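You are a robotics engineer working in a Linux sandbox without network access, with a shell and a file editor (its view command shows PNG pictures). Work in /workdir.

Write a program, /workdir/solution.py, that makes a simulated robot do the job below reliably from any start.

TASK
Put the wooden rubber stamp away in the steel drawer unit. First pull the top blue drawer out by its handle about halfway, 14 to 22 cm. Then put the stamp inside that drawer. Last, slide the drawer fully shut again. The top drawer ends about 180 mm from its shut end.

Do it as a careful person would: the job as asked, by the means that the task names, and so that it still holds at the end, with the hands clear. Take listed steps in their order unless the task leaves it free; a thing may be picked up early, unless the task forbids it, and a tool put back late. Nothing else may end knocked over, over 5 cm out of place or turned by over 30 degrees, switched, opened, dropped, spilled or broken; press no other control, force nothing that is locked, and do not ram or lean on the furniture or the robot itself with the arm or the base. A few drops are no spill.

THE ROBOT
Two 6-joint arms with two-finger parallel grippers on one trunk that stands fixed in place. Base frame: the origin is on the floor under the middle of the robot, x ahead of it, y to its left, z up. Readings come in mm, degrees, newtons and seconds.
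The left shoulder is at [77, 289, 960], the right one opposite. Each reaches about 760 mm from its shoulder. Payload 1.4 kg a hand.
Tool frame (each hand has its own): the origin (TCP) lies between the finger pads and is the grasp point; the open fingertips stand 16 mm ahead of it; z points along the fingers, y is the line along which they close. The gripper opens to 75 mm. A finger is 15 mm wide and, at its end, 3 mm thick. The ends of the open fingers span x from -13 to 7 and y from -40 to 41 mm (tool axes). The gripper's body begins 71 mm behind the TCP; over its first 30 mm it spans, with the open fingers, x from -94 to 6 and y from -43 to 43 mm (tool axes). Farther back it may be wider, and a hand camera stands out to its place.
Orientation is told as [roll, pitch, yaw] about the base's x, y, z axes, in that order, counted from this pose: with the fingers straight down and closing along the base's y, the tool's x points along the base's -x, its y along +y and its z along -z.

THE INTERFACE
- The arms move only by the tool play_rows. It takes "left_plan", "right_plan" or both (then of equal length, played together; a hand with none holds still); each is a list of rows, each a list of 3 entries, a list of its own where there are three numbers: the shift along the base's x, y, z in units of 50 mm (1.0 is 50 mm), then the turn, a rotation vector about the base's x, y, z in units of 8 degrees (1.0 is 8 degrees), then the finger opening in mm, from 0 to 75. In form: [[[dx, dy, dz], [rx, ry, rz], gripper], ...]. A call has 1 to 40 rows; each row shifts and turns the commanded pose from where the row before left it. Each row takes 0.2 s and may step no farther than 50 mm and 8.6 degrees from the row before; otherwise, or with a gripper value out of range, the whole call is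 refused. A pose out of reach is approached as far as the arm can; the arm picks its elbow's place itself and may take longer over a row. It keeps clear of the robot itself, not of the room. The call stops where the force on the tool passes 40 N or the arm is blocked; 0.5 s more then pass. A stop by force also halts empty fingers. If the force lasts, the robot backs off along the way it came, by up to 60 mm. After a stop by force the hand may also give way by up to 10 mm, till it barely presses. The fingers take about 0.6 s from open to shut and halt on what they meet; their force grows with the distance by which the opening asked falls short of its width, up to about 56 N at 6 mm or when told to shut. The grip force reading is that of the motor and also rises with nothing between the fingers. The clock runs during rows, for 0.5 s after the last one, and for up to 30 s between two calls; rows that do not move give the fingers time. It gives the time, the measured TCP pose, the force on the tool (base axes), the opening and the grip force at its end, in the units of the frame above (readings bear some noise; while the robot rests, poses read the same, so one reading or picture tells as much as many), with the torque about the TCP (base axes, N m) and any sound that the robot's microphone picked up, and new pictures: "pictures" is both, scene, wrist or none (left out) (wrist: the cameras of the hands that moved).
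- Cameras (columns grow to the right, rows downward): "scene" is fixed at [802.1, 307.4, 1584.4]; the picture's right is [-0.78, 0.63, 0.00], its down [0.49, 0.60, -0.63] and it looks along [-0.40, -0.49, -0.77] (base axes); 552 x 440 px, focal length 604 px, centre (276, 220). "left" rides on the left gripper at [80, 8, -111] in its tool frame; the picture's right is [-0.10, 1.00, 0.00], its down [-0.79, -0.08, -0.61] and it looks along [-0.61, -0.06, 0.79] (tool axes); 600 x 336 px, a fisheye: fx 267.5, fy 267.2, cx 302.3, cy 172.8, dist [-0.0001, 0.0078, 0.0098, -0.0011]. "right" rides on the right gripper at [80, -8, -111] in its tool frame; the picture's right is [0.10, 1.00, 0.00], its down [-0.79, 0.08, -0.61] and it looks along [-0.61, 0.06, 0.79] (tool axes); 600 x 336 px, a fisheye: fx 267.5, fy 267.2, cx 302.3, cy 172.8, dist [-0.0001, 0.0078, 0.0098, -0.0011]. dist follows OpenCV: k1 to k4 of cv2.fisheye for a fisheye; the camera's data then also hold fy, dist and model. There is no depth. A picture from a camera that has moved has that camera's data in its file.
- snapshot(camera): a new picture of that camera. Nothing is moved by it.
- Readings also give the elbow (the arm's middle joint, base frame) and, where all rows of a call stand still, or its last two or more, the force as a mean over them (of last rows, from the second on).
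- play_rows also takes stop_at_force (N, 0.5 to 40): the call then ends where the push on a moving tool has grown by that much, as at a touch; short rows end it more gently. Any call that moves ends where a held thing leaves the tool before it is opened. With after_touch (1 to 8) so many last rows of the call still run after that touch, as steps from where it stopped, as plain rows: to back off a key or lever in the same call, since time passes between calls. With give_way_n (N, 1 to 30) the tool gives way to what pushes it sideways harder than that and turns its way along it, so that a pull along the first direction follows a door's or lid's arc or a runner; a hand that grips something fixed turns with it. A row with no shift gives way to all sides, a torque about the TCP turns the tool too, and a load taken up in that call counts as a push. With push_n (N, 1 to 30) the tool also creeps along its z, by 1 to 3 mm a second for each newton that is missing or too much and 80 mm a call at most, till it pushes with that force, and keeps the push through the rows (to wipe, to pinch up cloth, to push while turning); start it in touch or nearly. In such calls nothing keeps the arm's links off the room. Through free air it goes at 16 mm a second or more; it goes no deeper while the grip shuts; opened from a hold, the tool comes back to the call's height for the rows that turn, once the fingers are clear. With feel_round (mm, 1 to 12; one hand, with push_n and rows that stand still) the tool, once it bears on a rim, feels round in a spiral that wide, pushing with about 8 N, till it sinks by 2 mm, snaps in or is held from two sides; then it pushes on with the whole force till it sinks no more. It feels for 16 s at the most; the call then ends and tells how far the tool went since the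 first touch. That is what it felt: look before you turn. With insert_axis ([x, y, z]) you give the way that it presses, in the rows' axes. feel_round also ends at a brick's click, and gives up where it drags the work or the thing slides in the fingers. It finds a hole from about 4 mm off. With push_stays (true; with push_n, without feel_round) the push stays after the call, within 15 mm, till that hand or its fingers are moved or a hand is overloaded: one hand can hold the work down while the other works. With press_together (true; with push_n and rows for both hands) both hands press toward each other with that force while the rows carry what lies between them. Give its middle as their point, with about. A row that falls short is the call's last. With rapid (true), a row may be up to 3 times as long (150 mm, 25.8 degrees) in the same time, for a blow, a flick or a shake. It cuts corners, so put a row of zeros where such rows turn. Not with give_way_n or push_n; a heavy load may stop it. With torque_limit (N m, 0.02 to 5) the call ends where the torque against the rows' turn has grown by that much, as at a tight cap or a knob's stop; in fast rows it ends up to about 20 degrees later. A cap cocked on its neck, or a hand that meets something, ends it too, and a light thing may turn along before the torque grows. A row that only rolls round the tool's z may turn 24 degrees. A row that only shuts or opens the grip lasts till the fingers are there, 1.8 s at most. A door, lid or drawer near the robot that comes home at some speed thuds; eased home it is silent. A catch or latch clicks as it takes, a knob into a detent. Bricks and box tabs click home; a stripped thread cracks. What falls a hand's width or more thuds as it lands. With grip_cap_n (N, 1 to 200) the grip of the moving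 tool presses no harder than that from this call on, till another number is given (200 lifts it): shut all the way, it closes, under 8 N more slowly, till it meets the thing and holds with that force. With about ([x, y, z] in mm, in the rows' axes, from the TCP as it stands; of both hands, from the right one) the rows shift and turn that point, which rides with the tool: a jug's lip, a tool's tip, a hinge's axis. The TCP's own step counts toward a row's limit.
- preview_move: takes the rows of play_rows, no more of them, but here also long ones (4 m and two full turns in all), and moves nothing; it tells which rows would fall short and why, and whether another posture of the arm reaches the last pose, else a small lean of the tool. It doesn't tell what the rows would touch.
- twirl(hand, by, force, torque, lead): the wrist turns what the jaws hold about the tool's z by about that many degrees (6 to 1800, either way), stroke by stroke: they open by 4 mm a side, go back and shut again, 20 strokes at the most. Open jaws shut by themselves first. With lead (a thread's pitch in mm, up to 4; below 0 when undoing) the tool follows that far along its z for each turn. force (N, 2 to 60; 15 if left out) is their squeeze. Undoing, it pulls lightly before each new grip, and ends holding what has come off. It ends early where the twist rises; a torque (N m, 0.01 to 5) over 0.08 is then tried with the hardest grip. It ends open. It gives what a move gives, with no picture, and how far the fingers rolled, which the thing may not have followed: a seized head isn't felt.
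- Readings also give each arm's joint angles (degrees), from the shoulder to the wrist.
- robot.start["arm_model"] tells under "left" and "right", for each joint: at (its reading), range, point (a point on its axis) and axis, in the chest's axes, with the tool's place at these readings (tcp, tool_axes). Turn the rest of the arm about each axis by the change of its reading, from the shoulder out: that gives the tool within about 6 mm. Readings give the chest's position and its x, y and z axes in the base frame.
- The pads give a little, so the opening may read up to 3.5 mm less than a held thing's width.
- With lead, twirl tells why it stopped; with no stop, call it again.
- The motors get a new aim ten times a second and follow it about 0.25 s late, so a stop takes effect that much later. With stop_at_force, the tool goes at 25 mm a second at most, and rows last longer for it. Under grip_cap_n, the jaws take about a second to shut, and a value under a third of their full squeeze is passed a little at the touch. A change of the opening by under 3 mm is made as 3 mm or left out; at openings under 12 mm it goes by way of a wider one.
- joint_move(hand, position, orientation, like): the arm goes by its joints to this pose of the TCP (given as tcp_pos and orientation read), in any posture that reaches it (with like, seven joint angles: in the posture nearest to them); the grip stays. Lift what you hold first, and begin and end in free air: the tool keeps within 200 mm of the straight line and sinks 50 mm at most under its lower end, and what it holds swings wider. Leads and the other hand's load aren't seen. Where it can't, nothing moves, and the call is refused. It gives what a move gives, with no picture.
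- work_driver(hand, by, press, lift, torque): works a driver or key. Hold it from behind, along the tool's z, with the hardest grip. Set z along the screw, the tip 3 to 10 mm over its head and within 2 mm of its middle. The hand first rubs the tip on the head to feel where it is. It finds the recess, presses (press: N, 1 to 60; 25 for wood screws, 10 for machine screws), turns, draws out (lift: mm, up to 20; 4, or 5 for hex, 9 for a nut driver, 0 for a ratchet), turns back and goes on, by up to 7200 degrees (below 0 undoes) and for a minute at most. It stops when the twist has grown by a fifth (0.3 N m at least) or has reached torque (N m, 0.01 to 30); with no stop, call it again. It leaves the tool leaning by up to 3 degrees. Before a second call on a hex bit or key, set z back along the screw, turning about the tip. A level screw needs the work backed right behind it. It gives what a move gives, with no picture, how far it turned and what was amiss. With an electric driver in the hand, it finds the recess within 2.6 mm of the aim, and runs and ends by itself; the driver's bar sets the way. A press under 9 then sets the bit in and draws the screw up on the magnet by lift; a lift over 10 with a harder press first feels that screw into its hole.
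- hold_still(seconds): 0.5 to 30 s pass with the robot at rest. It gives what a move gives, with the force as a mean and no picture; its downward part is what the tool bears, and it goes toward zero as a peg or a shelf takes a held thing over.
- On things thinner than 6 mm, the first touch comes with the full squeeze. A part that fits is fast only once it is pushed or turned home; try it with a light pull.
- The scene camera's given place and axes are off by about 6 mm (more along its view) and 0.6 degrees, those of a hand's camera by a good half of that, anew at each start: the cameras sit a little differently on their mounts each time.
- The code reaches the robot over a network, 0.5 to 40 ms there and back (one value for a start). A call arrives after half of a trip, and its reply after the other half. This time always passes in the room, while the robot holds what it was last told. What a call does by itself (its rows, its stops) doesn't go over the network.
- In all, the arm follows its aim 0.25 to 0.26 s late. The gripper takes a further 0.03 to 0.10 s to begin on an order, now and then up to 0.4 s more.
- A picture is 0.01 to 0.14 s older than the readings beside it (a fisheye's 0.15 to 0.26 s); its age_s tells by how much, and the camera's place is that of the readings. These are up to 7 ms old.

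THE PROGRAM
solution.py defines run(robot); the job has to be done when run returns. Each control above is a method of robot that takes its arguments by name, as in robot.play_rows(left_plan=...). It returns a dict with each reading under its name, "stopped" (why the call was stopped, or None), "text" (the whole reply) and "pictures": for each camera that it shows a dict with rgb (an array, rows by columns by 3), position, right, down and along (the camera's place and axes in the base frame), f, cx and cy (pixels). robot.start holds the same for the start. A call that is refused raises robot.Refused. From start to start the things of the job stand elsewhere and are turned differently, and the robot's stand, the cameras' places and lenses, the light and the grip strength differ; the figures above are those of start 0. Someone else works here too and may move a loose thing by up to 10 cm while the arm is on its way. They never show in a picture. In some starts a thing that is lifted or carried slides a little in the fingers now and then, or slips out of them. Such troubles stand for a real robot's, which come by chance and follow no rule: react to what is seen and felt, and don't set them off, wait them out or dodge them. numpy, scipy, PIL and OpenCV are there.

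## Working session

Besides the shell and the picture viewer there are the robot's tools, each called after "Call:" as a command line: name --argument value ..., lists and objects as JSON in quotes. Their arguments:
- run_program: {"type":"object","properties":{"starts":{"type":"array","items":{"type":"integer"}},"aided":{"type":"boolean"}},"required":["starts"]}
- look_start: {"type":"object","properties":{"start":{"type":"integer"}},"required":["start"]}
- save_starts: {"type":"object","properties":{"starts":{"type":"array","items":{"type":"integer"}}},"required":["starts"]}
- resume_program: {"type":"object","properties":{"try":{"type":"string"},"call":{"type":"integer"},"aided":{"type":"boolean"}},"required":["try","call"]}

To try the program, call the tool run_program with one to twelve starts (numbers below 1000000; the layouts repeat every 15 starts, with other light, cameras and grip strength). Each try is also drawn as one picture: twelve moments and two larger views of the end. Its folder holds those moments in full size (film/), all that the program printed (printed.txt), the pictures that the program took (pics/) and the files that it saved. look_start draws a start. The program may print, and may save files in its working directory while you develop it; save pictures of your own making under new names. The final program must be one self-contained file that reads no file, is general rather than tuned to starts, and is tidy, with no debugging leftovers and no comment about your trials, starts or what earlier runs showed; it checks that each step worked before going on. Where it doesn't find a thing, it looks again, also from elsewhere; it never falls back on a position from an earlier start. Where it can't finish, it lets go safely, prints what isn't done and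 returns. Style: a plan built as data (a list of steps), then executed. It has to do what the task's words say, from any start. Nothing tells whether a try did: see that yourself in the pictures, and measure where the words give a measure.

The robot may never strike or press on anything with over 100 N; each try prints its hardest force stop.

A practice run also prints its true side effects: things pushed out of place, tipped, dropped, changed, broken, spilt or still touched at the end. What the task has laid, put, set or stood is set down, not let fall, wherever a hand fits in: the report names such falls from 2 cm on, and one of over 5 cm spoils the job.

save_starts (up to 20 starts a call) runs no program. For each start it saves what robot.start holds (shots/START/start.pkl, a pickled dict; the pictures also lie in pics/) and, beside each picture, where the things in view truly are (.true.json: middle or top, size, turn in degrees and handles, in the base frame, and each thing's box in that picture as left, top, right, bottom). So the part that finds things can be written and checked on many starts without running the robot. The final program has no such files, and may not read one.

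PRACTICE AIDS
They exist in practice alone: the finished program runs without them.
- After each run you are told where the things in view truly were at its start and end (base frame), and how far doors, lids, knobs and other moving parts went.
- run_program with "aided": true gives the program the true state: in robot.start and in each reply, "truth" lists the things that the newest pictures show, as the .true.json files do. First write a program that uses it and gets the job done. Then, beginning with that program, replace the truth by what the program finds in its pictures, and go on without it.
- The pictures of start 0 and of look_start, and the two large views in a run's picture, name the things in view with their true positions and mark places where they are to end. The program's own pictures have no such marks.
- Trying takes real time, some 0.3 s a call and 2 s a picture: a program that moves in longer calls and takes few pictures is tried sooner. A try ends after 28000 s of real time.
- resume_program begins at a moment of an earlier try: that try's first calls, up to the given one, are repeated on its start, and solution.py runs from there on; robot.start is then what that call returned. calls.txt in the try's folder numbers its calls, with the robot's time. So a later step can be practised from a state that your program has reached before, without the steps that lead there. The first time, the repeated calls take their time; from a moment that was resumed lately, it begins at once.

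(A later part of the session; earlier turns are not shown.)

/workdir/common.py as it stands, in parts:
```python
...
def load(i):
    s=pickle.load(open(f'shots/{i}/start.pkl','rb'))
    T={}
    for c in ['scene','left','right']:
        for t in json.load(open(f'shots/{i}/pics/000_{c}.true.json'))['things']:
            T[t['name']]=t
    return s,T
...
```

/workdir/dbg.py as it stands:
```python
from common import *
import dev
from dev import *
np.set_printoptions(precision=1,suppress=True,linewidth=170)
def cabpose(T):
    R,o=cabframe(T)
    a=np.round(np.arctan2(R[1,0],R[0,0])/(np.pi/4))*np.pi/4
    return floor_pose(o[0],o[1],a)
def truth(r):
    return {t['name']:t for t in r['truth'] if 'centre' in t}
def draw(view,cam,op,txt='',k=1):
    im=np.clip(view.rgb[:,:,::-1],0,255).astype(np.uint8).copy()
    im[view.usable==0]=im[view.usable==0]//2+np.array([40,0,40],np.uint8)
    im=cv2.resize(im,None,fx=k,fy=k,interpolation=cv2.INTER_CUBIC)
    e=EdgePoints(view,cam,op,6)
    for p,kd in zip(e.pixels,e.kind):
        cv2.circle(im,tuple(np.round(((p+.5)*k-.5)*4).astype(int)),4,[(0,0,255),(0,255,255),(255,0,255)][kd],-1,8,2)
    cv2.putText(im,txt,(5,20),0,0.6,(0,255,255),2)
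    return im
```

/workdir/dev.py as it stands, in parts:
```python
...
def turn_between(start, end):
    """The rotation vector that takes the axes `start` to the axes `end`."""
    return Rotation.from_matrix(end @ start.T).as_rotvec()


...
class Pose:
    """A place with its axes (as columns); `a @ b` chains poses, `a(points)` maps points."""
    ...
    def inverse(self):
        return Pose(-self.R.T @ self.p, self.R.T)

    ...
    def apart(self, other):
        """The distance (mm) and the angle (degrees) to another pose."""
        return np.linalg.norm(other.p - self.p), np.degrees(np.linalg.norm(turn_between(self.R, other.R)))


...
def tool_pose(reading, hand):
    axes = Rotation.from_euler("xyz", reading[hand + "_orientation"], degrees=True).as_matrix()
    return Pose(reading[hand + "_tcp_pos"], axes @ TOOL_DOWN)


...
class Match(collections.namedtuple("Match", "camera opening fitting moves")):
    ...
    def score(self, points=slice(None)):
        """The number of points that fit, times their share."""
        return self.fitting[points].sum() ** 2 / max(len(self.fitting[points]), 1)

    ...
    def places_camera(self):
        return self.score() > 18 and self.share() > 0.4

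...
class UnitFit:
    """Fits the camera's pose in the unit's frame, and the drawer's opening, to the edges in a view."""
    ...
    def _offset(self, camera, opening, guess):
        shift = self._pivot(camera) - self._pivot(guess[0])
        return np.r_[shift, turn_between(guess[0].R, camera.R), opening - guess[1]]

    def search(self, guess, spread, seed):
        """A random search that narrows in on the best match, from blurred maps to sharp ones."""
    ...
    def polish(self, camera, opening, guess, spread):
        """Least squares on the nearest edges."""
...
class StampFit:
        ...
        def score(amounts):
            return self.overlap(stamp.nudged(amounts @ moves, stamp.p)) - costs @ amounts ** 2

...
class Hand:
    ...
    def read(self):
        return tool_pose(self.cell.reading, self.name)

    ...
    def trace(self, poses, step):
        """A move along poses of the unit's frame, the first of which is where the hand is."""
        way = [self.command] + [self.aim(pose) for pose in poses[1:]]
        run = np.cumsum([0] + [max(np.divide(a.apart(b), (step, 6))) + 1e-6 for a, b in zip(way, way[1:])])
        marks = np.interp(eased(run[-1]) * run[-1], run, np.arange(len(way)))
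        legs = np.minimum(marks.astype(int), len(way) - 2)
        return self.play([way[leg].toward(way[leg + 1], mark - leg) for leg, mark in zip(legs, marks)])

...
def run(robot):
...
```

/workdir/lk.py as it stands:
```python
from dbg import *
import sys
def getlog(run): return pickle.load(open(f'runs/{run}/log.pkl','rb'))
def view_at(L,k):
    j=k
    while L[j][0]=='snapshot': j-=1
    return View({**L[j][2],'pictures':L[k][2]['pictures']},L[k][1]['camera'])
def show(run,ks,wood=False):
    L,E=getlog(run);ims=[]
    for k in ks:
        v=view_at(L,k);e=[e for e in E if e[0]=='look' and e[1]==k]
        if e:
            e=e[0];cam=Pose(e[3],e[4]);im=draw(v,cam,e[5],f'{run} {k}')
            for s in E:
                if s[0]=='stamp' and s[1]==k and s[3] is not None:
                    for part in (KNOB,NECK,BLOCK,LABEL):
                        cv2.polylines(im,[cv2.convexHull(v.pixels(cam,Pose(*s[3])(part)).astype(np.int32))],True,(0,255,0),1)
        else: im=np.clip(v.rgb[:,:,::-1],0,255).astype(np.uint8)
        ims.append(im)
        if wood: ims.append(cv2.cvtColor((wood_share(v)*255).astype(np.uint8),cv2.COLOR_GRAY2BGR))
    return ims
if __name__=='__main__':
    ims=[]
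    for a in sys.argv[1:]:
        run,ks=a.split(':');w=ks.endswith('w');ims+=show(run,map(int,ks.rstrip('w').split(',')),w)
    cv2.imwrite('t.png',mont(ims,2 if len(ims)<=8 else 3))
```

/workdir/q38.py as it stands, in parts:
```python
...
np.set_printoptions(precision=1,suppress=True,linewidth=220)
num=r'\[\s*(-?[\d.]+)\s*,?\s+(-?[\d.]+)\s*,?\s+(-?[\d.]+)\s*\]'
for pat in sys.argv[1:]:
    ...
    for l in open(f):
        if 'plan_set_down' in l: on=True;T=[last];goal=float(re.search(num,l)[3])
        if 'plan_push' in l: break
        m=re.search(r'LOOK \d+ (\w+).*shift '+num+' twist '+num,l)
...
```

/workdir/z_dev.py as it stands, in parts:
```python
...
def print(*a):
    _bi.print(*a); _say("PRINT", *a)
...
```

```bash
cd /workdir && cat > q39.py <<'E'
from lk import *
import sys,glob,os,time
np.set_printoptions(precision=1,suppress=True,linewidth=220)
num=r'\[\s*(-?[\d.]+)\s*,?\s+(-?[\d.]+)\s*,?\s+(-?[\d.]+)\s*\]'
def gather(run):
    L,E=getlog(run);U=cabpose(load(int(run.split('start')[1])%15)[1])
    ks=[];on=False;low=(1e9,0)
    for l in open(f'runs/{run}/trace.txt'):
        m=re.match(r'  LOOK (\d+) (\w+)',l)
        if m and not on and m[2]=='True': ks=[int(m[1])]
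        if m and on: ks.append(int(m[1]))
        if 'plan_set_down' in l: on=True;goal=float(re.search(num,l)[3])
        if 'plan_push' in l: break
        m=re.search(r'(\d+) [lr] t[\d.]+ at '+num,l)
        if m and on: low=min(low,(float(m[4]),int(m[1])))
    looks={e[1]:e for e in E if e[0]=='look'}
    return dict(run=run,U=U,views=[view_at(L,k) for k in ks[:4]],first=looks[ks[0]],goal=goal,touch=tool_pose(L[low[1]][2],looks[ks[0]][2]))
def replay(D,prior):
    U=D['U'];e=D['first'];v=D['views'][0];op=e[5]
    real=U@Pose(e[3],e[4])@v.mount.inverse();shift,twist=real.p-v.tool.p,real.R@v.tool.R.T;seen=v.tool;T=[twist];sc=[]
    for v in D['views'][1:]:
        guess=U.inverse()@Pose(v.tool.p+shift,twist@v.tool.R)@v.mount
        m=prior(UnitFit(v),guess,op,*seen.apart(v.tool));sc.append(m.score())
        real=U@m.camera@v.mount.inverse()
        if m.places_camera() and not np.any(np.greater(real.apart(v.tool),(35,11))): shift,twist,seen=real.p-v.tool.p,real.R@v.tool.R.T,v.tool
        T.append(twist)
    d=[np.degrees(np.linalg.norm(turn_between(a,b))) for a,b in zip(T,T[1:])]
    return np.r_[d,np.degrees(turn_between(T[0],T[-1]))@U.R[:,1],D['touch'].p[2]+shift[2]-D['goal'],np.mean(sc)]
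def solve(fit,camera,opening,shift,degrees,slide,tries,pen):
    guess,spread=(camera,opening),np.r_[[shift]*3,[np.radians(degrees)]*3,max(slide,.01)]
    starts=[guess]+[fit.search(guess,spread,s) for s in range(tries)]
    return max((fit.polish(*s,guess,spread) for s in starts),key=lambda m:m.score()*np.exp(-pen*((fit._offset(m.camera,m.opening,guess)/spread)**2).sum()))
def cur(fit,g,op,d,a): return solve(fit,g,op,*((4,1.5,0,3) if d<130 and a<25 else (8,3,0,6)),0)
def mk(d0,da,slide,pen):
    def f(fit,g,op,d,a):
        far=max(d/130,a/25)
        return solve(fit,g,op,4 if far<1 else 8,min(d0+da*a+.002*d,3),slide,3 if far<1 else 6,pen)
    return f
V={'cur':cur,'a':mk(.4,.02,0,0),'b':mk(.4,.02,2,0),'c':mk(.4,.02,2,.01),'d':mk(.25,.015,2,.01),'e':mk(.25,.015,3,.02)}
if __name__=='__main__':
    runs=[os.path.basename(d) for p in sys.argv[2:] for d in sorted(glob.glob(f'runs/{p}*'))];names=sys.argv[1].split(',')
    out={n:[] for n in names}
    for r in runs:
        D=gather(r);print(r.ljust(16),'%2d'%(int(r.split('start')[1])%15),end=' ')
        for n in names: out[n].append(replay(D,V[n]));print(n,out[n][-1],end=' ')
        print(flush=True)
    for n in names:
        o=np.array(out[n]);print(n,'rms',np.sqrt((o**2).mean(0)),'max',np.abs(o).max(0),'mad z',np.median(np.abs(o[:,4]-np.median(o[:,4]))).round(2))
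E
(OMP_NUM_THREADS=1 python q39.py cur,a,c,e 025 022 > o1.txt 2>&1 &  OMP_NUM_THREADS=1 python q39.py cur,a,c,e 024 016_start30001 > o2.txt 2>&1; wait); cat o1.txt o2.txt
```

```text
025_start410016   6 cur [ 1.3  0.6  1.5 -1.2 -3.4 57.9] a [ 0.7  0.6  0.8 -1.2 -3.4 56.1] c [ 0.7  0.5  0.7 -1.2 -3.2 56.4] e [ 0.6  0.4  0.3 -0.7 -2.9 52.1] 
025_start520011   6 cur [ 4.9  3.   1.6  3.3 -1.8 62.4] a [ 2.8  0.1  0.8 -3.2 -6.7 50.7] c [ 2.8  0.1  1.  -3.3 -7.2 55.9] e [ 0.4  0.2  0.3  0.1 -1.8 56.4] 
025_start530016   6 cur [ 4.5  1.1  2.1  1.4  0.4 65. ] a [ 4.1  0.9  0.5  3.1  0.6 57.9] c [ 4.1  0.9  0.5  2.9  0.1 61.7] e [ 0.8  0.2  0.3 -0.2 -0.2 69.5] 
025_start540006   6 cur [ 2.7  1.   6.2  4.3 -4.3 77.4] a [ 2.7  0.8  0.2 -1.8 -6.  63.5] c [ 2.6  0.8  0.2 -1.7 -5.5 64.4] e [ 2.4  0.7  0.1 -1.7 -5.1 67.4] 
025_start550011   6 cur [ 1.7  3.3  0.4 -1.3 -2.2 72.3] a [ 1.7  0.7  0.3  0.8 -1.5 61. ] c [ 1.7  0.7  0.7  0.2 -2.2 69.6] e [ 1.7  0.7  0.4  0.6 -3.  71.7] 
025_start560016   6 cur [ 5.   3.3  1.4  3.2  7.3 56.2] a [ 0.8  0.4  0.3 -0.1  2.8 50.1] c [ 0.8  0.4  0.3 -0.1  3.4 49.6] e [ 0.7  0.1  0.1 -0.1  3.4 49.1] 
022_start300005   5 cur [ 0.7  0.4  3.7 -3.5 -6.4 70. ] a [ 0.7  0.3  0.1  0.2 -3.2 60.2] c [ 0.7  0.3  0.1  0.3 -3.2 60.6] e [ 0.7  0.2  0.1  0.3 -3.2 60.6] 
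022_start300009   9 cur [ 3.1  0.6  0.8 -0.6 -2.9 94.5] a [ 3.1  0.6  0.6 -0.6 -3.  94. ] c [ 3.2  0.6  0.5 -0.5 -3.1 93.4] e [ 3.1  0.5  0.3 -0.3 -3.3 91.9] 
022_start300021   6 cur [ 2.2  3.   0.4 -0.9 -1.2 64.6] a [ 2.   0.4  0.3  1.5 -0.  55.1] c [ 2.   0.5  0.3  1.5  0.  55.5] e [ 2.   0.4  0.2  1.5 -1.3 62.1] 
022_start300028  13 cur [ 2.   1.   2.2  2.9 -3.8 78.4] a [ 1.9  1.   0.5  0.4 -5.3 71.2] c [ 1.8  0.9  0.3  0.9 -4.1 72.2] e [ 1.7  0.8  0.1  0.8 -3.4 74.5] 
022_start300031   1 cur [ 4.3  2.8  1.   0.5 -2.2 74.2] a [ 4.2  0.5  0.3  3.4 -4.1 60. ] c [ 4.2  0.5  0.6  3.1 -0.6 56.4] e [ 0.4  0.3  0.3 -0.4 -2.6 66.1] 
022_start300036   6 cur [ 4.4  2.8  0.4  1.7 -1.  70.4] a [ 0.8  0.3  0.5 -0.2 -2.  65.2] c [ 0.7  0.2  0.5 -0.3 -1.6 66.1] e [ 0.7  0.2  0.2 -0.  -1.4 66.3] 
022_start300051   6 cur [ 4.3  3.   0.6  1.4 -0.9 71.3] a [ 3.6  0.7  0.2  3.3  0.2 62.9] c [ 3.7  0.7  0.2  3.4 -0.3 65.7] e [ 0.8  0.2  0.3 -0.3 -1.5 65.3] 
022_start300066   6 cur [ 2.1  3.1  0.3 -0.8 -1.4 68.5] a [ 2.1  0.7  0.2  1.2 -0.5 59.9] c [ 2.1  0.7  0.8  0.7 -1.5 67.1] e [ 2.1  0.6  0.4  1.1 -2.  69.8] 
022_start300081   6 cur [ 3.4  0.7  1.2  0.4 -0.9 52.9] a [ 2.4  0.7  0.6  0.2 -1.2 48. ] c [ 2.3  0.8  0.7  0.2 -1.2 47.8] e [ 0.7  0.4  0.   0.  -9.  25.8] 
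022_start300096   6 cur [ 3.   2.4  1.9  2.5 -3.9 65.9] a [ 3.   0.3  0.4  2.6 -4.  63.7] c [ 3.   0.4  0.4  2.7 -4.3 66.1] e [ 2.8  0.2  0.2  2.6 -4.2 65.7] 
cur rms [ 3.4  2.3  2.2  2.2  3.4 69.5] max [ 5.   3.3  6.2  4.3  7.3 94.5] mad z 1.09
a rms [ 2.6  0.6  0.5  1.9  3.4 62.1] max [ 4.2  1.   0.8  3.4  6.7 94. ] mad z 1.79
c rms [ 2.5  0.6  0.6  1.9  3.3 63.9] max [ 4.2  0.9  1.   3.4  7.2 93.4] mad z 1.47
e rms [ 1.6  0.4  0.3  1.   3.6 64.8] max [ 3.1  0.8  0.4  2.6  9.  91.9] mad z 1.12
024_start300000   0 cur [ 3.   1.   0.7 -0.7 -3.8 87.3] a [ 2.8  0.8  0.6 -0.6 -3.8 86. ] c [ 2.8  0.8  0.5 -0.6 -3.9 86.2] e [ 2.7  0.7  0.3 -0.4 -4.2 84.6] 
024_start410016   6 cur [ 4.6  3.3  0.9  2.  -1.2 68.5] a [ 2.8  0.4  0.4 -2.6 -4.1 53. ] c [ 0.5  0.3  0.4 -0.1 -1.4 65. ] e [ 0.5  0.2  0.3 -0.1 -1.3 65.5] 
024_start420006   6 cur [ 4.7  2.6  1.7  3.7  0.7 62.4] a [ 2.9  0.1  0.5 -2.9 -3.9 52.5] c [ 2.9  0.2  0.6 -2.9 -4.4 55.5] e [ 2.7  0.1  0.4 -2.6 -4.7 56.6] 
024_start430018  13 cur [ 0.8  1.5  1.7  0.2 -0.8 49.4] a [ 0.7  1.   0.3 -1.3  1.2 46.3] c [ 0.6  1.   0.4 -1.3  1.1 46.8] e [ 0.6  0.5  0.4 -0.2 -0.8 44.4] 
024_start440011   1 cur [ 0.2  1.6  2.7  1.2  6.1 64.3] a [ 0.2  0.4  1.1  1.   6.1 63.9] c [ 0.2  0.3  0.4  0.4  4.2 64.5] e [ 0.3  0.3  0.2  0.3  4.2 64.3] 
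024_start450002   2 cur [  2.9   1.2   0.4  -2.  412.9  32.7] a [  2.7   0.6   0.2  -2.  412.9  31.6] c [  2.7   0.5   0.2  -2.  412.9  31.8] e [  2.6   0.3   0.2  -2.  412.7  32.3] 
024_start460009   4 cur [ 1.2  0.2  1.  -0.   8.5 55.2] a [ 0.9  0.2  0.2 -0.6  7.7 52.7] c [ 0.9  0.2  0.2 -0.6  7.9 53.3] e [ 0.8  0.2  0.2 -0.5  8.1 52.5] 
024_start470005  10 cur [ 0.5  1.1  0.4 -0.6 -3.6 96.5] a [ 0.4  0.6  0.3 -0.7 -3.7 95.3] c [ 0.5  0.6  0.3 -0.7 -3.3 95.8] e [ 0.5  0.4  0.3 -0.6 -3.2 94.8] 
024_start480007   7 cur [ 0.6  0.5  0.1 -0.6 -4.7 91. ] a [ 0.6  0.4  0.1 -0.7 -4.7 90.5] c [ 0.6  0.4  0.1 -0.7 -4.6 90.9] e [ 0.5  0.4  0.2 -0.7 -4.7 92.6] 
024_start490002  12 cur [ 1.8  1.   0.8  0.4 -4.4 63.5] a [ 1.6  0.3  1.   0.3 -4.4 58.2] c [ 1.6  0.3  1.   0.2 -4.4 58.7] e [ 1.1  0.2  0.6  0.  -4.  46. ] 
024_start500018   8 cur [ 2.3  0.4  0.5  1.3 -0.5 43.3] a [ 2.3  0.3  0.3  1.4 -0.2 42.7] c [ 2.7  0.3  0.4  1.7 -0.2 44. ] e [ 2.6  0.2  0.3  1.5 -1.1 42.1] 
024_start510014  14 cur [ 8.7  1.2  1.2 -3.2 -5.9 53.2] a [ 8.5  1.2  0.9 -3.5 -6.1 53.1] c [ 8.5  1.2  0.9 -3.5 -6.1 53.9] e [ 4.6  0.   0.  -0.4 -0.8 19.2] 
016_start300011  11 cur [ 1.3  0.6  0.4  0.4 17.3 62. ] a [ 0.9  0.4  0.4  0.6 17.3 60.9] c [ 1.   0.3  0.4  0.6 17.2 62. ] e [ 0.9  0.3  0.3  0.6 16.9 61.9] 
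016_start300012  12 cur [ 4.   1.2  1.2 -4.  -4.3 79.5] a [ 2.2  0.7  0.8 -2.1 -2.7 49.9] c [ 2.1  0.7  0.8 -2.  -2.4 49.4] e [ 0.9  0.1  0.3 -0.3 -0.8 50.1] 
016_start300013  13 cur [ 1.4  3.   1.4  3.  -1.2 60.7] a [ 1.4  0.3  0.4  1.2 -1.9 51.8] c [ 1.4  0.4  0.4  1.2 -1.8 53.5] e [ 1.4  0.3  0.1  1.2 -1.9 53.7] 
016_start300016   1 cur [ 0.4  3.4  4.   0.2  0.7 62.2] a [ 0.4  0.2  1.1  0.7  0.6 55.7] c [ 0.4  0.2  0.3  0.  -1.6 56.4] e [ 0.4  0.2  0.2 -0.1 -1.5 55.9] 
cur rms [  3.2   1.8   1.5   2.  103.4  66.6] max [  8.7   3.4   4.    4.  412.9  96.5] mad z 3.1
a rms [  2.8   0.6   0.6   1.7 103.4  61.4] max [  8.5   1.2   1.1   3.5 412.9  95.3] mad z 2.27
c rms [  2.7   0.6   0.5   1.5 103.4  62.7] max [  8.5   1.2   1.    3.5 412.9  95.8] mad z 2.66
e rms [  1.9   0.3   0.3   1.  103.3  60.6] max [  4.6   0.7   0.6   2.6 412.7  94.8] mad z 2.42
```

```bash
cd /workdir && cat > q40.py <<'E'
from lk import *
import sys,glob,os
np.set_printoptions(precision=1,suppress=True,linewidth=220)
num=r'\[\s*(-?[\d.]+)\s*,?\s+(-?[\d.]+)\s*,?\s+(-?[\d.]+)\s*\]'
R=[]
for d in sorted(glob.glob('runs/016*')+glob.glob('runs/02[245]*')+glob.glob('runs/015*')):
    run=os.path.basename(d)
    try: L,E=getlog(run)
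    except Exception: continue
    ph='';info={}
    for l in open(d+'/trace.txt'):
        m=re.match(r'  (plan_\w+)',l)
        if m: ph=m[1]
        m=re.search(r'LOOK (\d+) True n(\d+) s([\d.]+).*shift '+num+' twist '+num,l)
        if m: info[int(m[1])]=(ph,float(m[2]),np.array(m.groups()[3:],float))
    last={}
    for k,(ph,n,x) in info.items():
        h=L[k][1]['camera'];j=k
        while L[j][0]=='snapshot': j-=1
        t=tool_pose(L[j][2],h)
        if h in last: R.append((run,k,ph,*last[h][0].apart(t),np.linalg.norm(x[:3]-last[h][1][:3]),np.linalg.norm(x[3:]-last[h][1][3:]),min(n,last[h][2])))
        last[h]=(t,x,n)
pickle.dump(R,open('steps.pkl','wb'))
A=np.array([r[3:] for r in R]);ph=np.array([r[2] for r in R])
for name,sel in (('good',A[:,4]>75),('all',A[:,4]>0)):
  for a,b in ((0,2),(2,6),(6,15),(15,30),(30,60),(60,100),(100,140),(140,181)):
    for c,d in ((0,60),(60,130),(130,999)):
        s=sel&(A[:,1]>=a)&(A[:,1]<b)&(A[:,0]>=c)&(A[:,0]<d)
        if s.sum()>2: print(name,a,b,'|',c,d,'n',s.sum(),'shift',np.percentile(A[s,2],(50,90,100)),'twist',np.percentile(A[s,3],(50,90,100)))
E
OMP_NUM_THREADS=1 python q40.py; python lk.py 025_start530016:$(grep -A12 plan_set_down runs/025_start530016/trace.txt | grep -o "LOOK [0-9]*" | cut -d' ' -f2 | head -2 | paste -sd,) 025_start520011:$(grep -A12 plan_set_down runs/025_start520011/trace.txt | grep -o "LOOK [0-9]*" | cut -d' ' -f2 | head -2 | paste -sd,)
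```

```text
good 0 2 | 0 60 n 112 shift [ 1.5  2.9 11.5] twist [0.4 0.9 2.1]
good 0 2 | 60 130 n 24 shift [2.2 5.4 8.2] twist [0.5 1.1 6.2]
good 0 2 | 130 999 n 4 shift [ 4.8  8.8 10.3] twist [0.8 1.  1. ]
good 2 6 | 0 60 n 35 shift [2.4 3.8 5.7] twist [0.5 1.  1.4]
good 2 6 | 60 130 n 15 shift [4.3 5.  6.3] twist [0.8 1.1 1.1]
good 2 6 | 130 999 n 4 shift [6.3 8.8 9. ] twist [0.9 1.1 1.1]
good 6 15 | 0 60 n 9 shift [3.4 5.6 9.6] twist [0.7 1.2 1.6]
good 6 15 | 60 130 n 4 shift [3.9 5.8 6.5] twist [0.6 1.3 1.5]
good 15 30 | 130 999 n 12 shift [ 6.9  8.6 10.2] twist [1.8 3.1 3.8]
good 30 60 | 60 130 n 4 shift [ 4.7 10.8 13.4] twist [1.1 2.7 3.3]
good 30 60 | 130 999 n 26 shift [ 8.6 14.2 17.7] twist [2.4 4.3 6.6]
good 60 100 | 130 999 n 9 shift [ 9.3 11.  11.3] twist [1.  1.7 2.5]
all 0 2 | 0 60 n 246 shift [ 1.6  4.1 11.5] twist [0.4 1.3 2.9]
all 0 2 | 60 130 n 114 shift [ 3.1  6.3 11.4] twist [0.7 2.1 6.2]
all 0 2 | 130 999 n 5 shift [ 5.1  8.3 10.3] twist [0.9 0.9 1. ]
all 2 6 | 0 60 n 68 shift [2.5 4.5 8.7] twist [0.6 1.4 4.4]
all 2 6 | 60 130 n 83 shift [ 4.3  7.6 12.3] twist [1.1 2.9 6.1]
all 2 6 | 130 999 n 4 shift [6.3 8.8 9. ] twist [0.9 1.1 1.1]
all 6 15 | 0 60 n 13 shift [3.4 6.8 9.6] twist [0.6 1.3 1.6]
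all 6 15 | 60 130 n 9 shift [4.  7.1 9.7] twist [1.1 2.5 3.5]
all 6 15 | 130 999 n 17 shift [ 7.1 15.6 17.3] twist [1.5 3.  6.1]
all 15 30 | 60 130 n 25 shift [ 5.2 11.9 20.8] twist [3.1 4.7 5.1]
all 15 30 | 130 999 n 62 shift [ 8.2 12.7 27.4] twist [2.  4.8 6.3]
all 30 60 | 60 130 n 12 shift [ 5.3 12.7 14.5] twist [1.8 3.3 3.5]
all 30 60 | 130 999 n 82 shift [ 8.2 13.6 20.1] twist [2.3 4.3 6.6]
all 60 100 | 60 130 n 3 shift [10.  11.2 11.5] twist [1.9 3.4 3.8]
all 60 100 | 130 999 n 14 shift [ 9.4 11.3 19.5] twist [1.2 2.9 8.8]
all 100 140 | 130 999 n 5 shift [ 8.8 12.3 12.4] twist [2.5 2.7 2.8]
```

View /workdir/t.png

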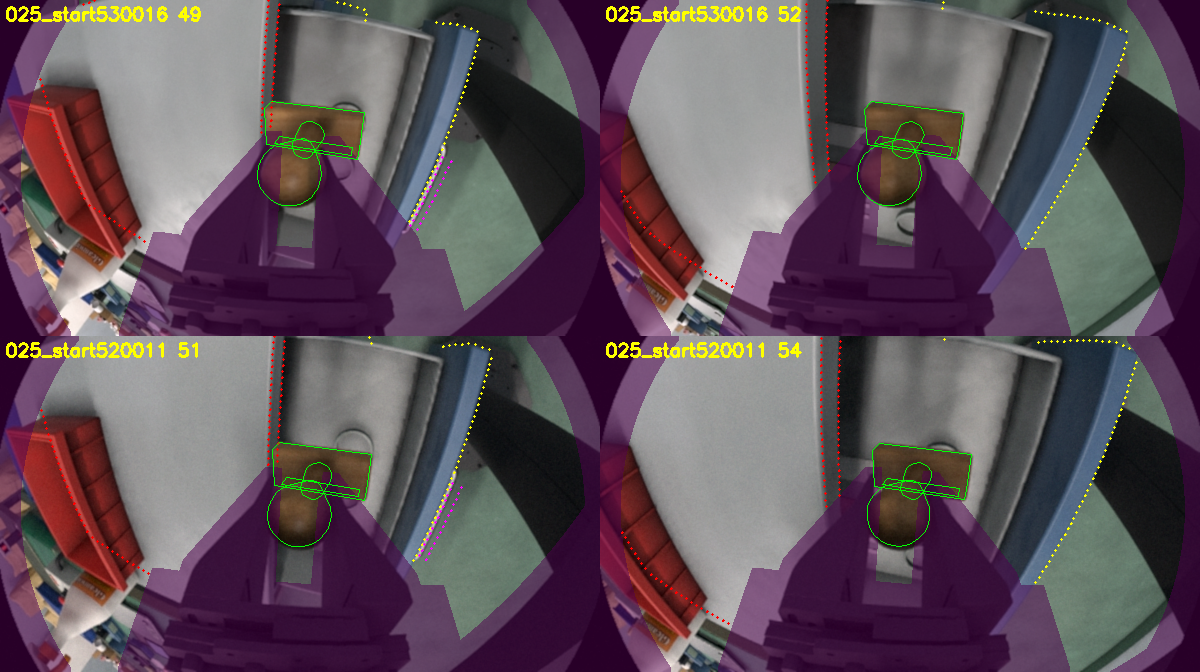

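```bash
cd /workdir && sed -n '/plan_pick/,/plan_set_down/p' runs/024_start510014/trace.txt | cut -c1-170; python - <<'E'
s=open('/workdir/q39.py').read()
s=s.replace("V={","""def two(deg,slide,ratio,sh=4):
    def f(fit,g,op,d,a):
        w=cur(fit,g,op,d,a);t=solve(fit,g,op,sh,deg,slide,2,0)
        return w if w.score()>ratio*t.score() or not t.places_camera() else t
    return f
V={'f':two(.5,0,1.3),'g':two(.5,3,1.3),'h':two(.35,3,1.25,5),""")
open('/workdir/q39.py','w').write(s)
E
(OMP_NUM_THREADS=1 python q39.py f,g,h 025 022 > o1.txt 2>&1 &  OMP_NUM_THREADS=1 python q39.py f,g,h 024_start[35] 024_start4[1-46-9] 016_start30001 > o2.txt 2>&1; wait); cat o1.txt o2.txt
```

```text
  plan_pick ['right', ('z', [-0.32, -0.56, -0.77], 'x', [0.38, 0.66, -0.64])] 0.2s
  route 0.0s
25 l t50.9 at [ 435.8 -256.  1024.6] lag [-2.2 -2.   0.1] 0.2d F [-1.7 -2.8  1.4] w 34.1 op None  
  route 0.0s
26 r t54.9 at [-195.4  -20.4  863.4] lag [-1.7  1.3  4.7] 0.2d F [-0.4 -0.3  1.2] w 66.0 op None  
27 r t55.6 at [-195.3  -20.5  863.3] lag [-1.6  1.3  4.6] 0.2d F [0.7 2.8 1. ] w 66.0 op None  
  LOOK 28 True n55 s0.79 m0.00 op 187.4 true None shift [-3.8 -6.2 20.1] twist [ 0.6  5.5 -2.2] 0.8s
  STAMP right (array([-236.7,  -64.5,  784.9]), 'standing', False, 0.82, 1.0) true None 0.3s
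  plan_pick ['right', ('z', [-0.28, -0.48, -0.83], 'x', [0.75, 0.43, -0.5])] 0.3s
  route 0.0s
29 r t59.1 at [-214.2  -30.1  868.5] lag [ 0.7 -0.4  3.9] 0.8d F [ 5.6  6.8 -0.2] w 66.0 op None  
30 r t59.8 at [-214.2  -30.1  868.6] lag [ 0.7 -0.4  4. ] 0.8d F [ 3.2  4.  -0.4] w 66.0 op None  
  LOOK 31 True n47 s0.77 m0.00 op 187.4 true None shift [-2.9 -5.5 16.7] twist [ 0.   5.5 -1.5] 0.8s
  STAMP right (array([-232.6,  -64.1,  785.4]), 'standing', False, 0.86, 1.0) true None 0.3s
32 r t62.6 at [-221.2  -46.5  831.7] lag [-1.   2.   3.5] 0.2d F [ 8.  11.1  0.2] w 66.0 op None  
33 r t63.4 at [-221.8  -46.9  832.5] lag [-1.6  1.6  4.3] 0.3d F [3.7 5.4 0. ] w 66.0 op None  
  LOOK 34 True n23 s0.54 m0.00 op 187.4 true None shift [-4.7 -5.6 22.2] twist [ 2.3  6.  -2.9] 0.5s
  STAMP right (array([-232.2,  -68.7,  787.3]), 'standing', False, 0.78, 1.0) true None 0.3s
35 r t65.8 at [-229.9  -67.6  804.3] lag [-0.6  3.3  4.1] 0.7d F [ 8.5 11.   1.5] w 66.0 op None  
36 r t66.5 at [-229.8  -68.1  804.5] lag [-0.4  2.8  4.3] 0.7d F [4.  5.7 1.2] w 66.0 op None  
  LOOK 37 True n23 s0.57 m0.00 op 187.4 true None shift [-3.9 -4.9 17.3] twist [ 1.5  5.  -2.6] 0.5s
  FOLLOW [-224.   -65.   787.6] ov 0.85 in tool [-6.3  8.  -8.9] tilt 8.3 true None 0.1s
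38 r t68.4 at [-226.9  -73.   807. ] lag [  0.9   4.3 -12.4] 1.2d F [-7.2 -9.9 -3.8] w 66.0 op None  
39 r t69.7 at [-227.1  -73.2  808.7] lag [  0.8   4.1 -10.7] 1.4d F [0.6 2.  0.4] w 28.1 op None  
40 r t71.1 at [-225.6  -71.7  835. ] lag [  0.8   3.4 -11. ] 1.4d F [-0.2  0.2 -2.5] w 28.1 op None  
41 r t71.8 at [-225.6  -71.7  835. ] lag [  0.8   3.4 -11. ] 1.4d F [-0.7  0.4 -1.9] w 28.1 op None  
  LOOK 42 True n23 s0.55 m0.00 op 187.4 true None shift [-5.1 -5.2 21.4] twist [ 2.6  6.3 -3.3] 0.6s
  FOLLOW [-225.8  -59.5  818. ] ov 0.89 in tool [-1.4 -3.7 -4.6] tilt 9.7 true None 0.0s
  plan_set_down [(array([ 56.3, 113.1, 606.2]), 'z', [0.27, -0.48, -0.83], 'x', [0.01, 0.87, -0.5]), 1.33, 1.35] 0.1s
025_start410016   6 f [ 0.5  0.6  0.6 -1.3 -3.6 52.3] g [ 0.5  0.5  0.7 -1.3 -3.8 51.2] h [ 0.3  1.3  0.4 -1.2 -3.3 57.7] 
025_start520011   6 f [ 0.4  0.3  3.3  3.3 -1.8 61.7] g [ 0.4  0.2  0.3  0.1 -1.7 56.3] h [ 0.3  0.2  3.2  3.2 -1.9 61. ] 
025_start530016   6 f [ 0.6  0.3  0.4  0.2  0.2 63.9] g [ 0.6  0.4  0.4 -0.3 -0.1 68.4] h [ 4.5  0.2  0.3  4.2 -1.1 57.8] 
025_start540006   6 f [ 0.5  0.1  4.2  4.4 -4.4 67.3] g [ 0.4  0.2  0.3 -0.2 -4.2 62.6] h [ 0.3  0.1  0.1  0.1 -3.7 62.6] 
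025_start550011   6 f [ 1.7  0.7  2.1 -1.2 -2.1 70.3] g [ 1.7  0.7  0.5  0.5 -2.9 72. ] h [ 1.7  0.6  0.3  0.8 -3.2 70.8] 
025_start560016   6 f [ 5.   3.3  0.2  1.9  5.8 54.3] g [ 5.   3.3  0.1  1.9  6.8 57.2] h [ 5.   3.3  0.1  1.9  6.8 56.8] 
022_start300005   5 f [ 0.3  0.3  3.5 -3.4 -6.4 68.7] g [ 0.4  0.3  3.6 -3.4 -6.4 68.7] h [ 0.2  0.1  3.5 -3.4 -6.4 67.5] 
022_start300009   9 f [ 3.1  0.6  0.6 -0.6 -3.  93.9] g [ 3.1  0.6  0.5 -0.4 -3.3 94.1] h [ 3.1  0.5  0.3 -0.3 -3.4 92.8] 
022_start300021   6 f [ 2.2  0.5  1.9 -0.2 -0.8 61.4] g [ 2.2  0.4  0.4  1.5 -1.3 61.4] h [ 2.2  0.4  0.2  1.6 -1.8 62.8] 
022_start300028  13 f [ 2.   1.   2.2  2.9 -3.8 78.2] g [ 2.   0.9  0.3  1.  -3.4 74.1] h [ 2.   0.7  0.2  1.1 -3.2 72.8] 
022_start300031   1 f [ 4.3  0.5  2.8  0.9 -2.1 70. ] g [ 4.3  0.5  0.5  3.2 -2.5 68.2] h [ 4.3  0.4  0.4  3.3 -2.9 68.5] 
022_start300036   6 f [ 0.5  0.1  0.3  0.5 -1.7 61.6] g [ 4.4  0.5  0.5  3.5 -0.7 68.3] h [ 4.4  0.4  0.4  3.7 -0.8 65.8] 
022_start300051   6 f [ 4.3  0.7  0.3  3.5  0.2 65.8] g [ 4.3  0.7  0.1  3.6 -0.9 70.2] h [ 4.3  3.   0.3  1.5 -1.1 70.6] 
022_start300066   6 f [ 0.3  0.1  0.3 -0.1 -1.1 58.8] g [ 2.1  0.7  0.5  1.  -1.9 69.5] h [ 2.1  0.5  0.3  1.3 -2.2 68.4] 
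022_start300081   6 f [ 3.4  0.3  0.3  0.2 -1.3 52.8] g [ 3.4  0.2  0.4  0.2 -0.8 53.7] h [ 3.4  0.2  0.3  0.2 -1.3 52.2] 
022_start300096   6 f [ 0.2  0.4  0.5  0.9 -4.7 58.9] g [ 0.1  0.5  0.4  0.7 -4.1 59.9] h [ 0.1  0.4  0.2  0.5 -4.  59.4] 
f rms [ 2.5  1.   2.   2.1  3.3 65.7] max [ 5.   3.3  4.2  4.4  6.4 93.9] mad z 1.39
g rms [ 2.7  1.   1.   1.9  3.4 66.7] max [ 5.   3.3  3.6  3.6  6.8 94.1] mad z 1.39
h rms [ 3.   1.2  1.2  2.2  3.4 66.1] max [ 5.   3.3  3.5  4.2  6.8 92.8] mad z 0.99
024_start300000   0 f [ 3.   0.9  0.5 -0.7 -3.8 84.7] g [ 3.   0.9  0.3 -0.5 -4.  85.2] h [ 3.   0.8  0.2 -0.4 -4.1 83.2] 
024_start500018   8 f [ 2.3  0.2  0.3  1.4 -0.2 41.8] g [ 2.3  0.2  0.3  1.4 -1.3 42.7] h [ 2.3  0.2  0.2  1.5 -1.  42.2] 
024_start510014  14 f [ 8.7  0.7  0.8 -3.4 -6.1 50.6] g [ 8.7  0.8  0.8 -3.4 -6.2 52.8] h [ 8.7  0.3  1.  -3.  -5.9 48.4] 
024_start410016   6 f [ 0.4  0.3  0.3 -0.  -1.9 63.6] g [ 0.4  0.2  0.3 -0.2 -1.2 66. ] h [ 0.2  0.2  0.2 -0.1 -1.2 66. ] 
024_start420006   6 f [ 0.3  0.3  2.7  2.6  0.3 62.8] g [ 0.3  0.2  0.4 -0.2  0.1 61.4] h [ 0.2  0.2  0.1  0.   0.6 61.2] 
024_start430018  13 f [ 0.4  1.3  0.1 -1.6  1.2 47.6] g [ 0.4  1.5  0.1 -1.6  1.2 48.9] h [ 0.3  1.5  0.  -1.6  1.2 47.9] 
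024_start440011   1 f [ 0.2  0.3  0.4  0.4  4.2 63.8] g [ 0.3  0.3  0.8  0.9  6.3 65.6] h [ 0.2  0.2  0.4  0.5  6.2 65.7] 
024_start460009   4 f [ 0.4  0.3  0.3 -0.4  7.9 50.1] g [ 0.4  0.3  0.3 -0.3  8.3 51.2] h [ 0.2  0.2  0.2 -0.1  8.4 49.1] 
024_start470005  10 f [ 0.4  0.5  0.4 -0.6 -3.7 94.9] g [ 0.5  0.5  0.3 -0.7 -3.1 95.1] h [ 0.3  0.3  0.3 -0.5 -3.2 93.8] 
024_start480007   7 f [ 0.6  0.4  0.1 -0.6 -4.7 89.9] g [ 0.5  0.4  0.2 -0.6 -4.6 91.7] h [ 0.3  0.4  0.2 -0.6 -4.6 92.6] 
024_start490002  12 f [ 0.2  0.2  2.9 -0.2 -4.9 55.2] g [ 0.3  0.2  2.8 -0.1 -4.8 56.2] h [ 0.1  1.5  2.   0.5 -4.3 59.2] 
016_start300011  11 f [ 0.4  0.5  0.5  0.2 17.1 55.5] g [ 0.7  0.3  0.3  0.3 17.  59.6] h [ 0.4  0.3  0.3  0.3 16.9 56.2] 
016_start300012  12 f [ 4.   0.3  0.6 -3.9 -4.4 71.3] g [ 4.   0.3  0.6 -4.  -3.9 71.9] h [ 4.   0.2  1.7 -3.5 -3.8 76.6] 
016_start300013  13 f [ 1.4  3.   0.5  3.8 -1.3 60.4] g [ 0.6  0.4  0.3  0.4 -2.2 52.4] h [ 1.4  3.   0.2  4.1 -1.5 60.4] 
016_start300016   1 f [ 0.3  3.6  1.1 -2.7  3.  60.5] g [ 0.3  3.6  1.  -2.8  3.2 60.2] h [ 0.2  3.6  0.5 -3.4  3.1 60.3] 
f rms [ 2.7  1.3  1.1  2.   5.9 65.3] max [ 8.7  3.6  2.9  3.9 17.1 94.9] mad z 3.13
g rms [ 2.7  1.1  0.9  1.7  6.  65.8] max [ 8.7  3.6  2.8  4.  17.  95.1] mad z 2.69
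h rms [ 2.7  1.4  0.8  1.9  5.9 66. ] max [ 8.7  3.6  2.   4.1 16.9 93.8] mad z 2.88
```

```bash
cd /workdir && ls && wc -l src/*.py && cat src/i_cell.py
```

```text
build.sh
cache
cal.py
cal2.py
common.py
dbg.py
dev.py
e1.py
e10.py
e11.py
e12.py
e13.py
e2.py
e3.py
e4.py
e5.py
e6.py
e7.py
e8.py
e9.py
ed.py
f1.py
f2.py
f3.py
jl.pkl
k1.py
k2.py
kin.py
lib0.py
lk.py
m_left_a.png
m_left_b.png
m_right_a.png
m_right_b.png
m_scene_a.png
m_scene_b.png
mont.py
o1.txt
o2.txt
off.py
p1.py
p2.py
p3.py
p4.py
pics
plan1.py
q1.py
q10.py
q11.py
q12.py
q13.py
q14.py
q15.py
q16.py
q17.pkl
q17.py
q18.py
q19.py
q2.py
q20.py
q21.py
q22.py
q23.py
q24.py
q25.py
q26.py
q27.py
q28.py
q29.py
q3.py
q30.py
q31.py
q32.py
q33.py
q34.py
q35.py
q36.py
q37.py
q38.py
q39.py
q4.py
q40.py
q5.py
q6.py
q7.py
q8.py
q9.py
r1.py
r2.py
r3.py
r4.py
r5.py
runs
shots
sim.py
sim2.py
sim3.py
sim4.py
sm.sh
solution.py
src
src_013
src_before_rim
src_before_settle
start0
steps.pkl
t.png
t2.png
t2.py
tab.py
v1.py
z1.py
z_dev.py
  179 src/a_head.py
   94 src/b_view.py
  205 src/c_unit.py
   88 src/d_search.py
  168 src/e_stamp.py
   81 src/f_clutter.py
  108 src/g_arm.py
  197 src/h_hand.py
   69 src/i_cell.py
  241 src/j_plan.py
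  403 src/k_job.py
 1833 total
# ---------------------------------------------------------------- what is known of the workplace

class Cell:
    """The robot, its hands and all that has been seen so far."""

    def __init__(self, robot):
        self.robot, self.reading = robot, robot.start
        self.unit = None
        self.opening = 0.0
        self.scene_camera = None
        self.stamp = None
        self.clutter, self.floor = Clutter(), DrawerFloor()
        self.hands = [Hand(self, name) for name in HANDS]
        self.lenses = {name: View(robot.start, name) for name in HANDS}
        self.worker = None      # the hand at work
        self.cramped = None     # the hand whose last pull ended at the robot's stand

    def partner(self, hand):
        return self.hands[1 - self.hands.index(hand)]

    def employ(self, hand):
        """Clears the way for one hand."""
        self.partner(hand).park()
        self.worker = hand

    def view(self, camera):
        return View({**self.reading, "pictures": self.robot.snapshot(camera=camera)["pictures"]}, camera)

    def furniture(self, opening):
        """The unit with its open drawer, and the room beside it, where other furniture may stand."""
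        beside = [box((SLAB_BACK, -80), sides, (0, 800)) for sides in ((-900, -330), (330, 900))]
        return unit_boxes(opening) + beside + (well_walls(opening) + [well_floor(opening)] if opening > 30 else [])

    def obstacles(self):
        """What a travelling hand keeps clear of; the stamp may be anywhere on the top till it is put away."""
        handle = box((FRONT_U + self.opening, BAR_RADIUS + self.opening), (-87, 87), (BAR_Z - 6, BAR_Z + 6))
        boxes = self.furniture(self.opening) + self.clutter.boxes() + [handle]
        if not (self.stamp and self.stamp.in_drawer):
            height = self.stamp.pose(STAMP_POINTS)[:, 2].max() if self.stamp else TOP_Z + np.ptp(STAMP_POINTS[:, 2])
            boxes.append(box((SLAB_BACK, SLAB_FRONT - 15), (-SLAB_HALF, SLAB_HALF), (TOP_Z, height)))
        return boxes

    def look(self, hand, slide=0.0, enough=Match.places_camera):
        """Takes a picture with a hand and corrects its pose by the unit's edges.

        Gives the view, the camera's pose in the unit's frame, and whether the match was `enough`.
        With `slide`, the drawer may be about that far from where it is believed.
        """
        hand.play([], rest=1)
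        view = self.view(hand.name)
        near = hand.seen_at is not None and np.all(np.less(hand.seen_at.apart(view.tool), (130, 25)))
        guess, fit = hand.pose() @ view.mount, UnitFit(view)
        shift, degrees, tries = (4, 1.5, 3) if near else (8, 3, 6)
        match = fit.solve(guess, self.opening, shift, degrees, slide, tries)
        if slide and not enough(match):
            match = fit.solve(guess, fit.scan(match.camera), shift, degrees, 8.0, tries)
        if not enough(match) or not hand.learn(view, match.camera):
            return view, guess, False
        self.clutter.add(view, match.camera)
        self.opening = match.opening if slide else self.opening
        return view, match.camera, True

    def look_for_stamp(self):
        """Looks with the fixed camera; gives the sighting, or None."""
        view = self.view("scene")
        sighting = find_stamp(view, self.scene_camera, self.opening)
        return sighting if sighting and sighting.share_seen > 0.8 and sighting.overlap > 0.68 else None
```

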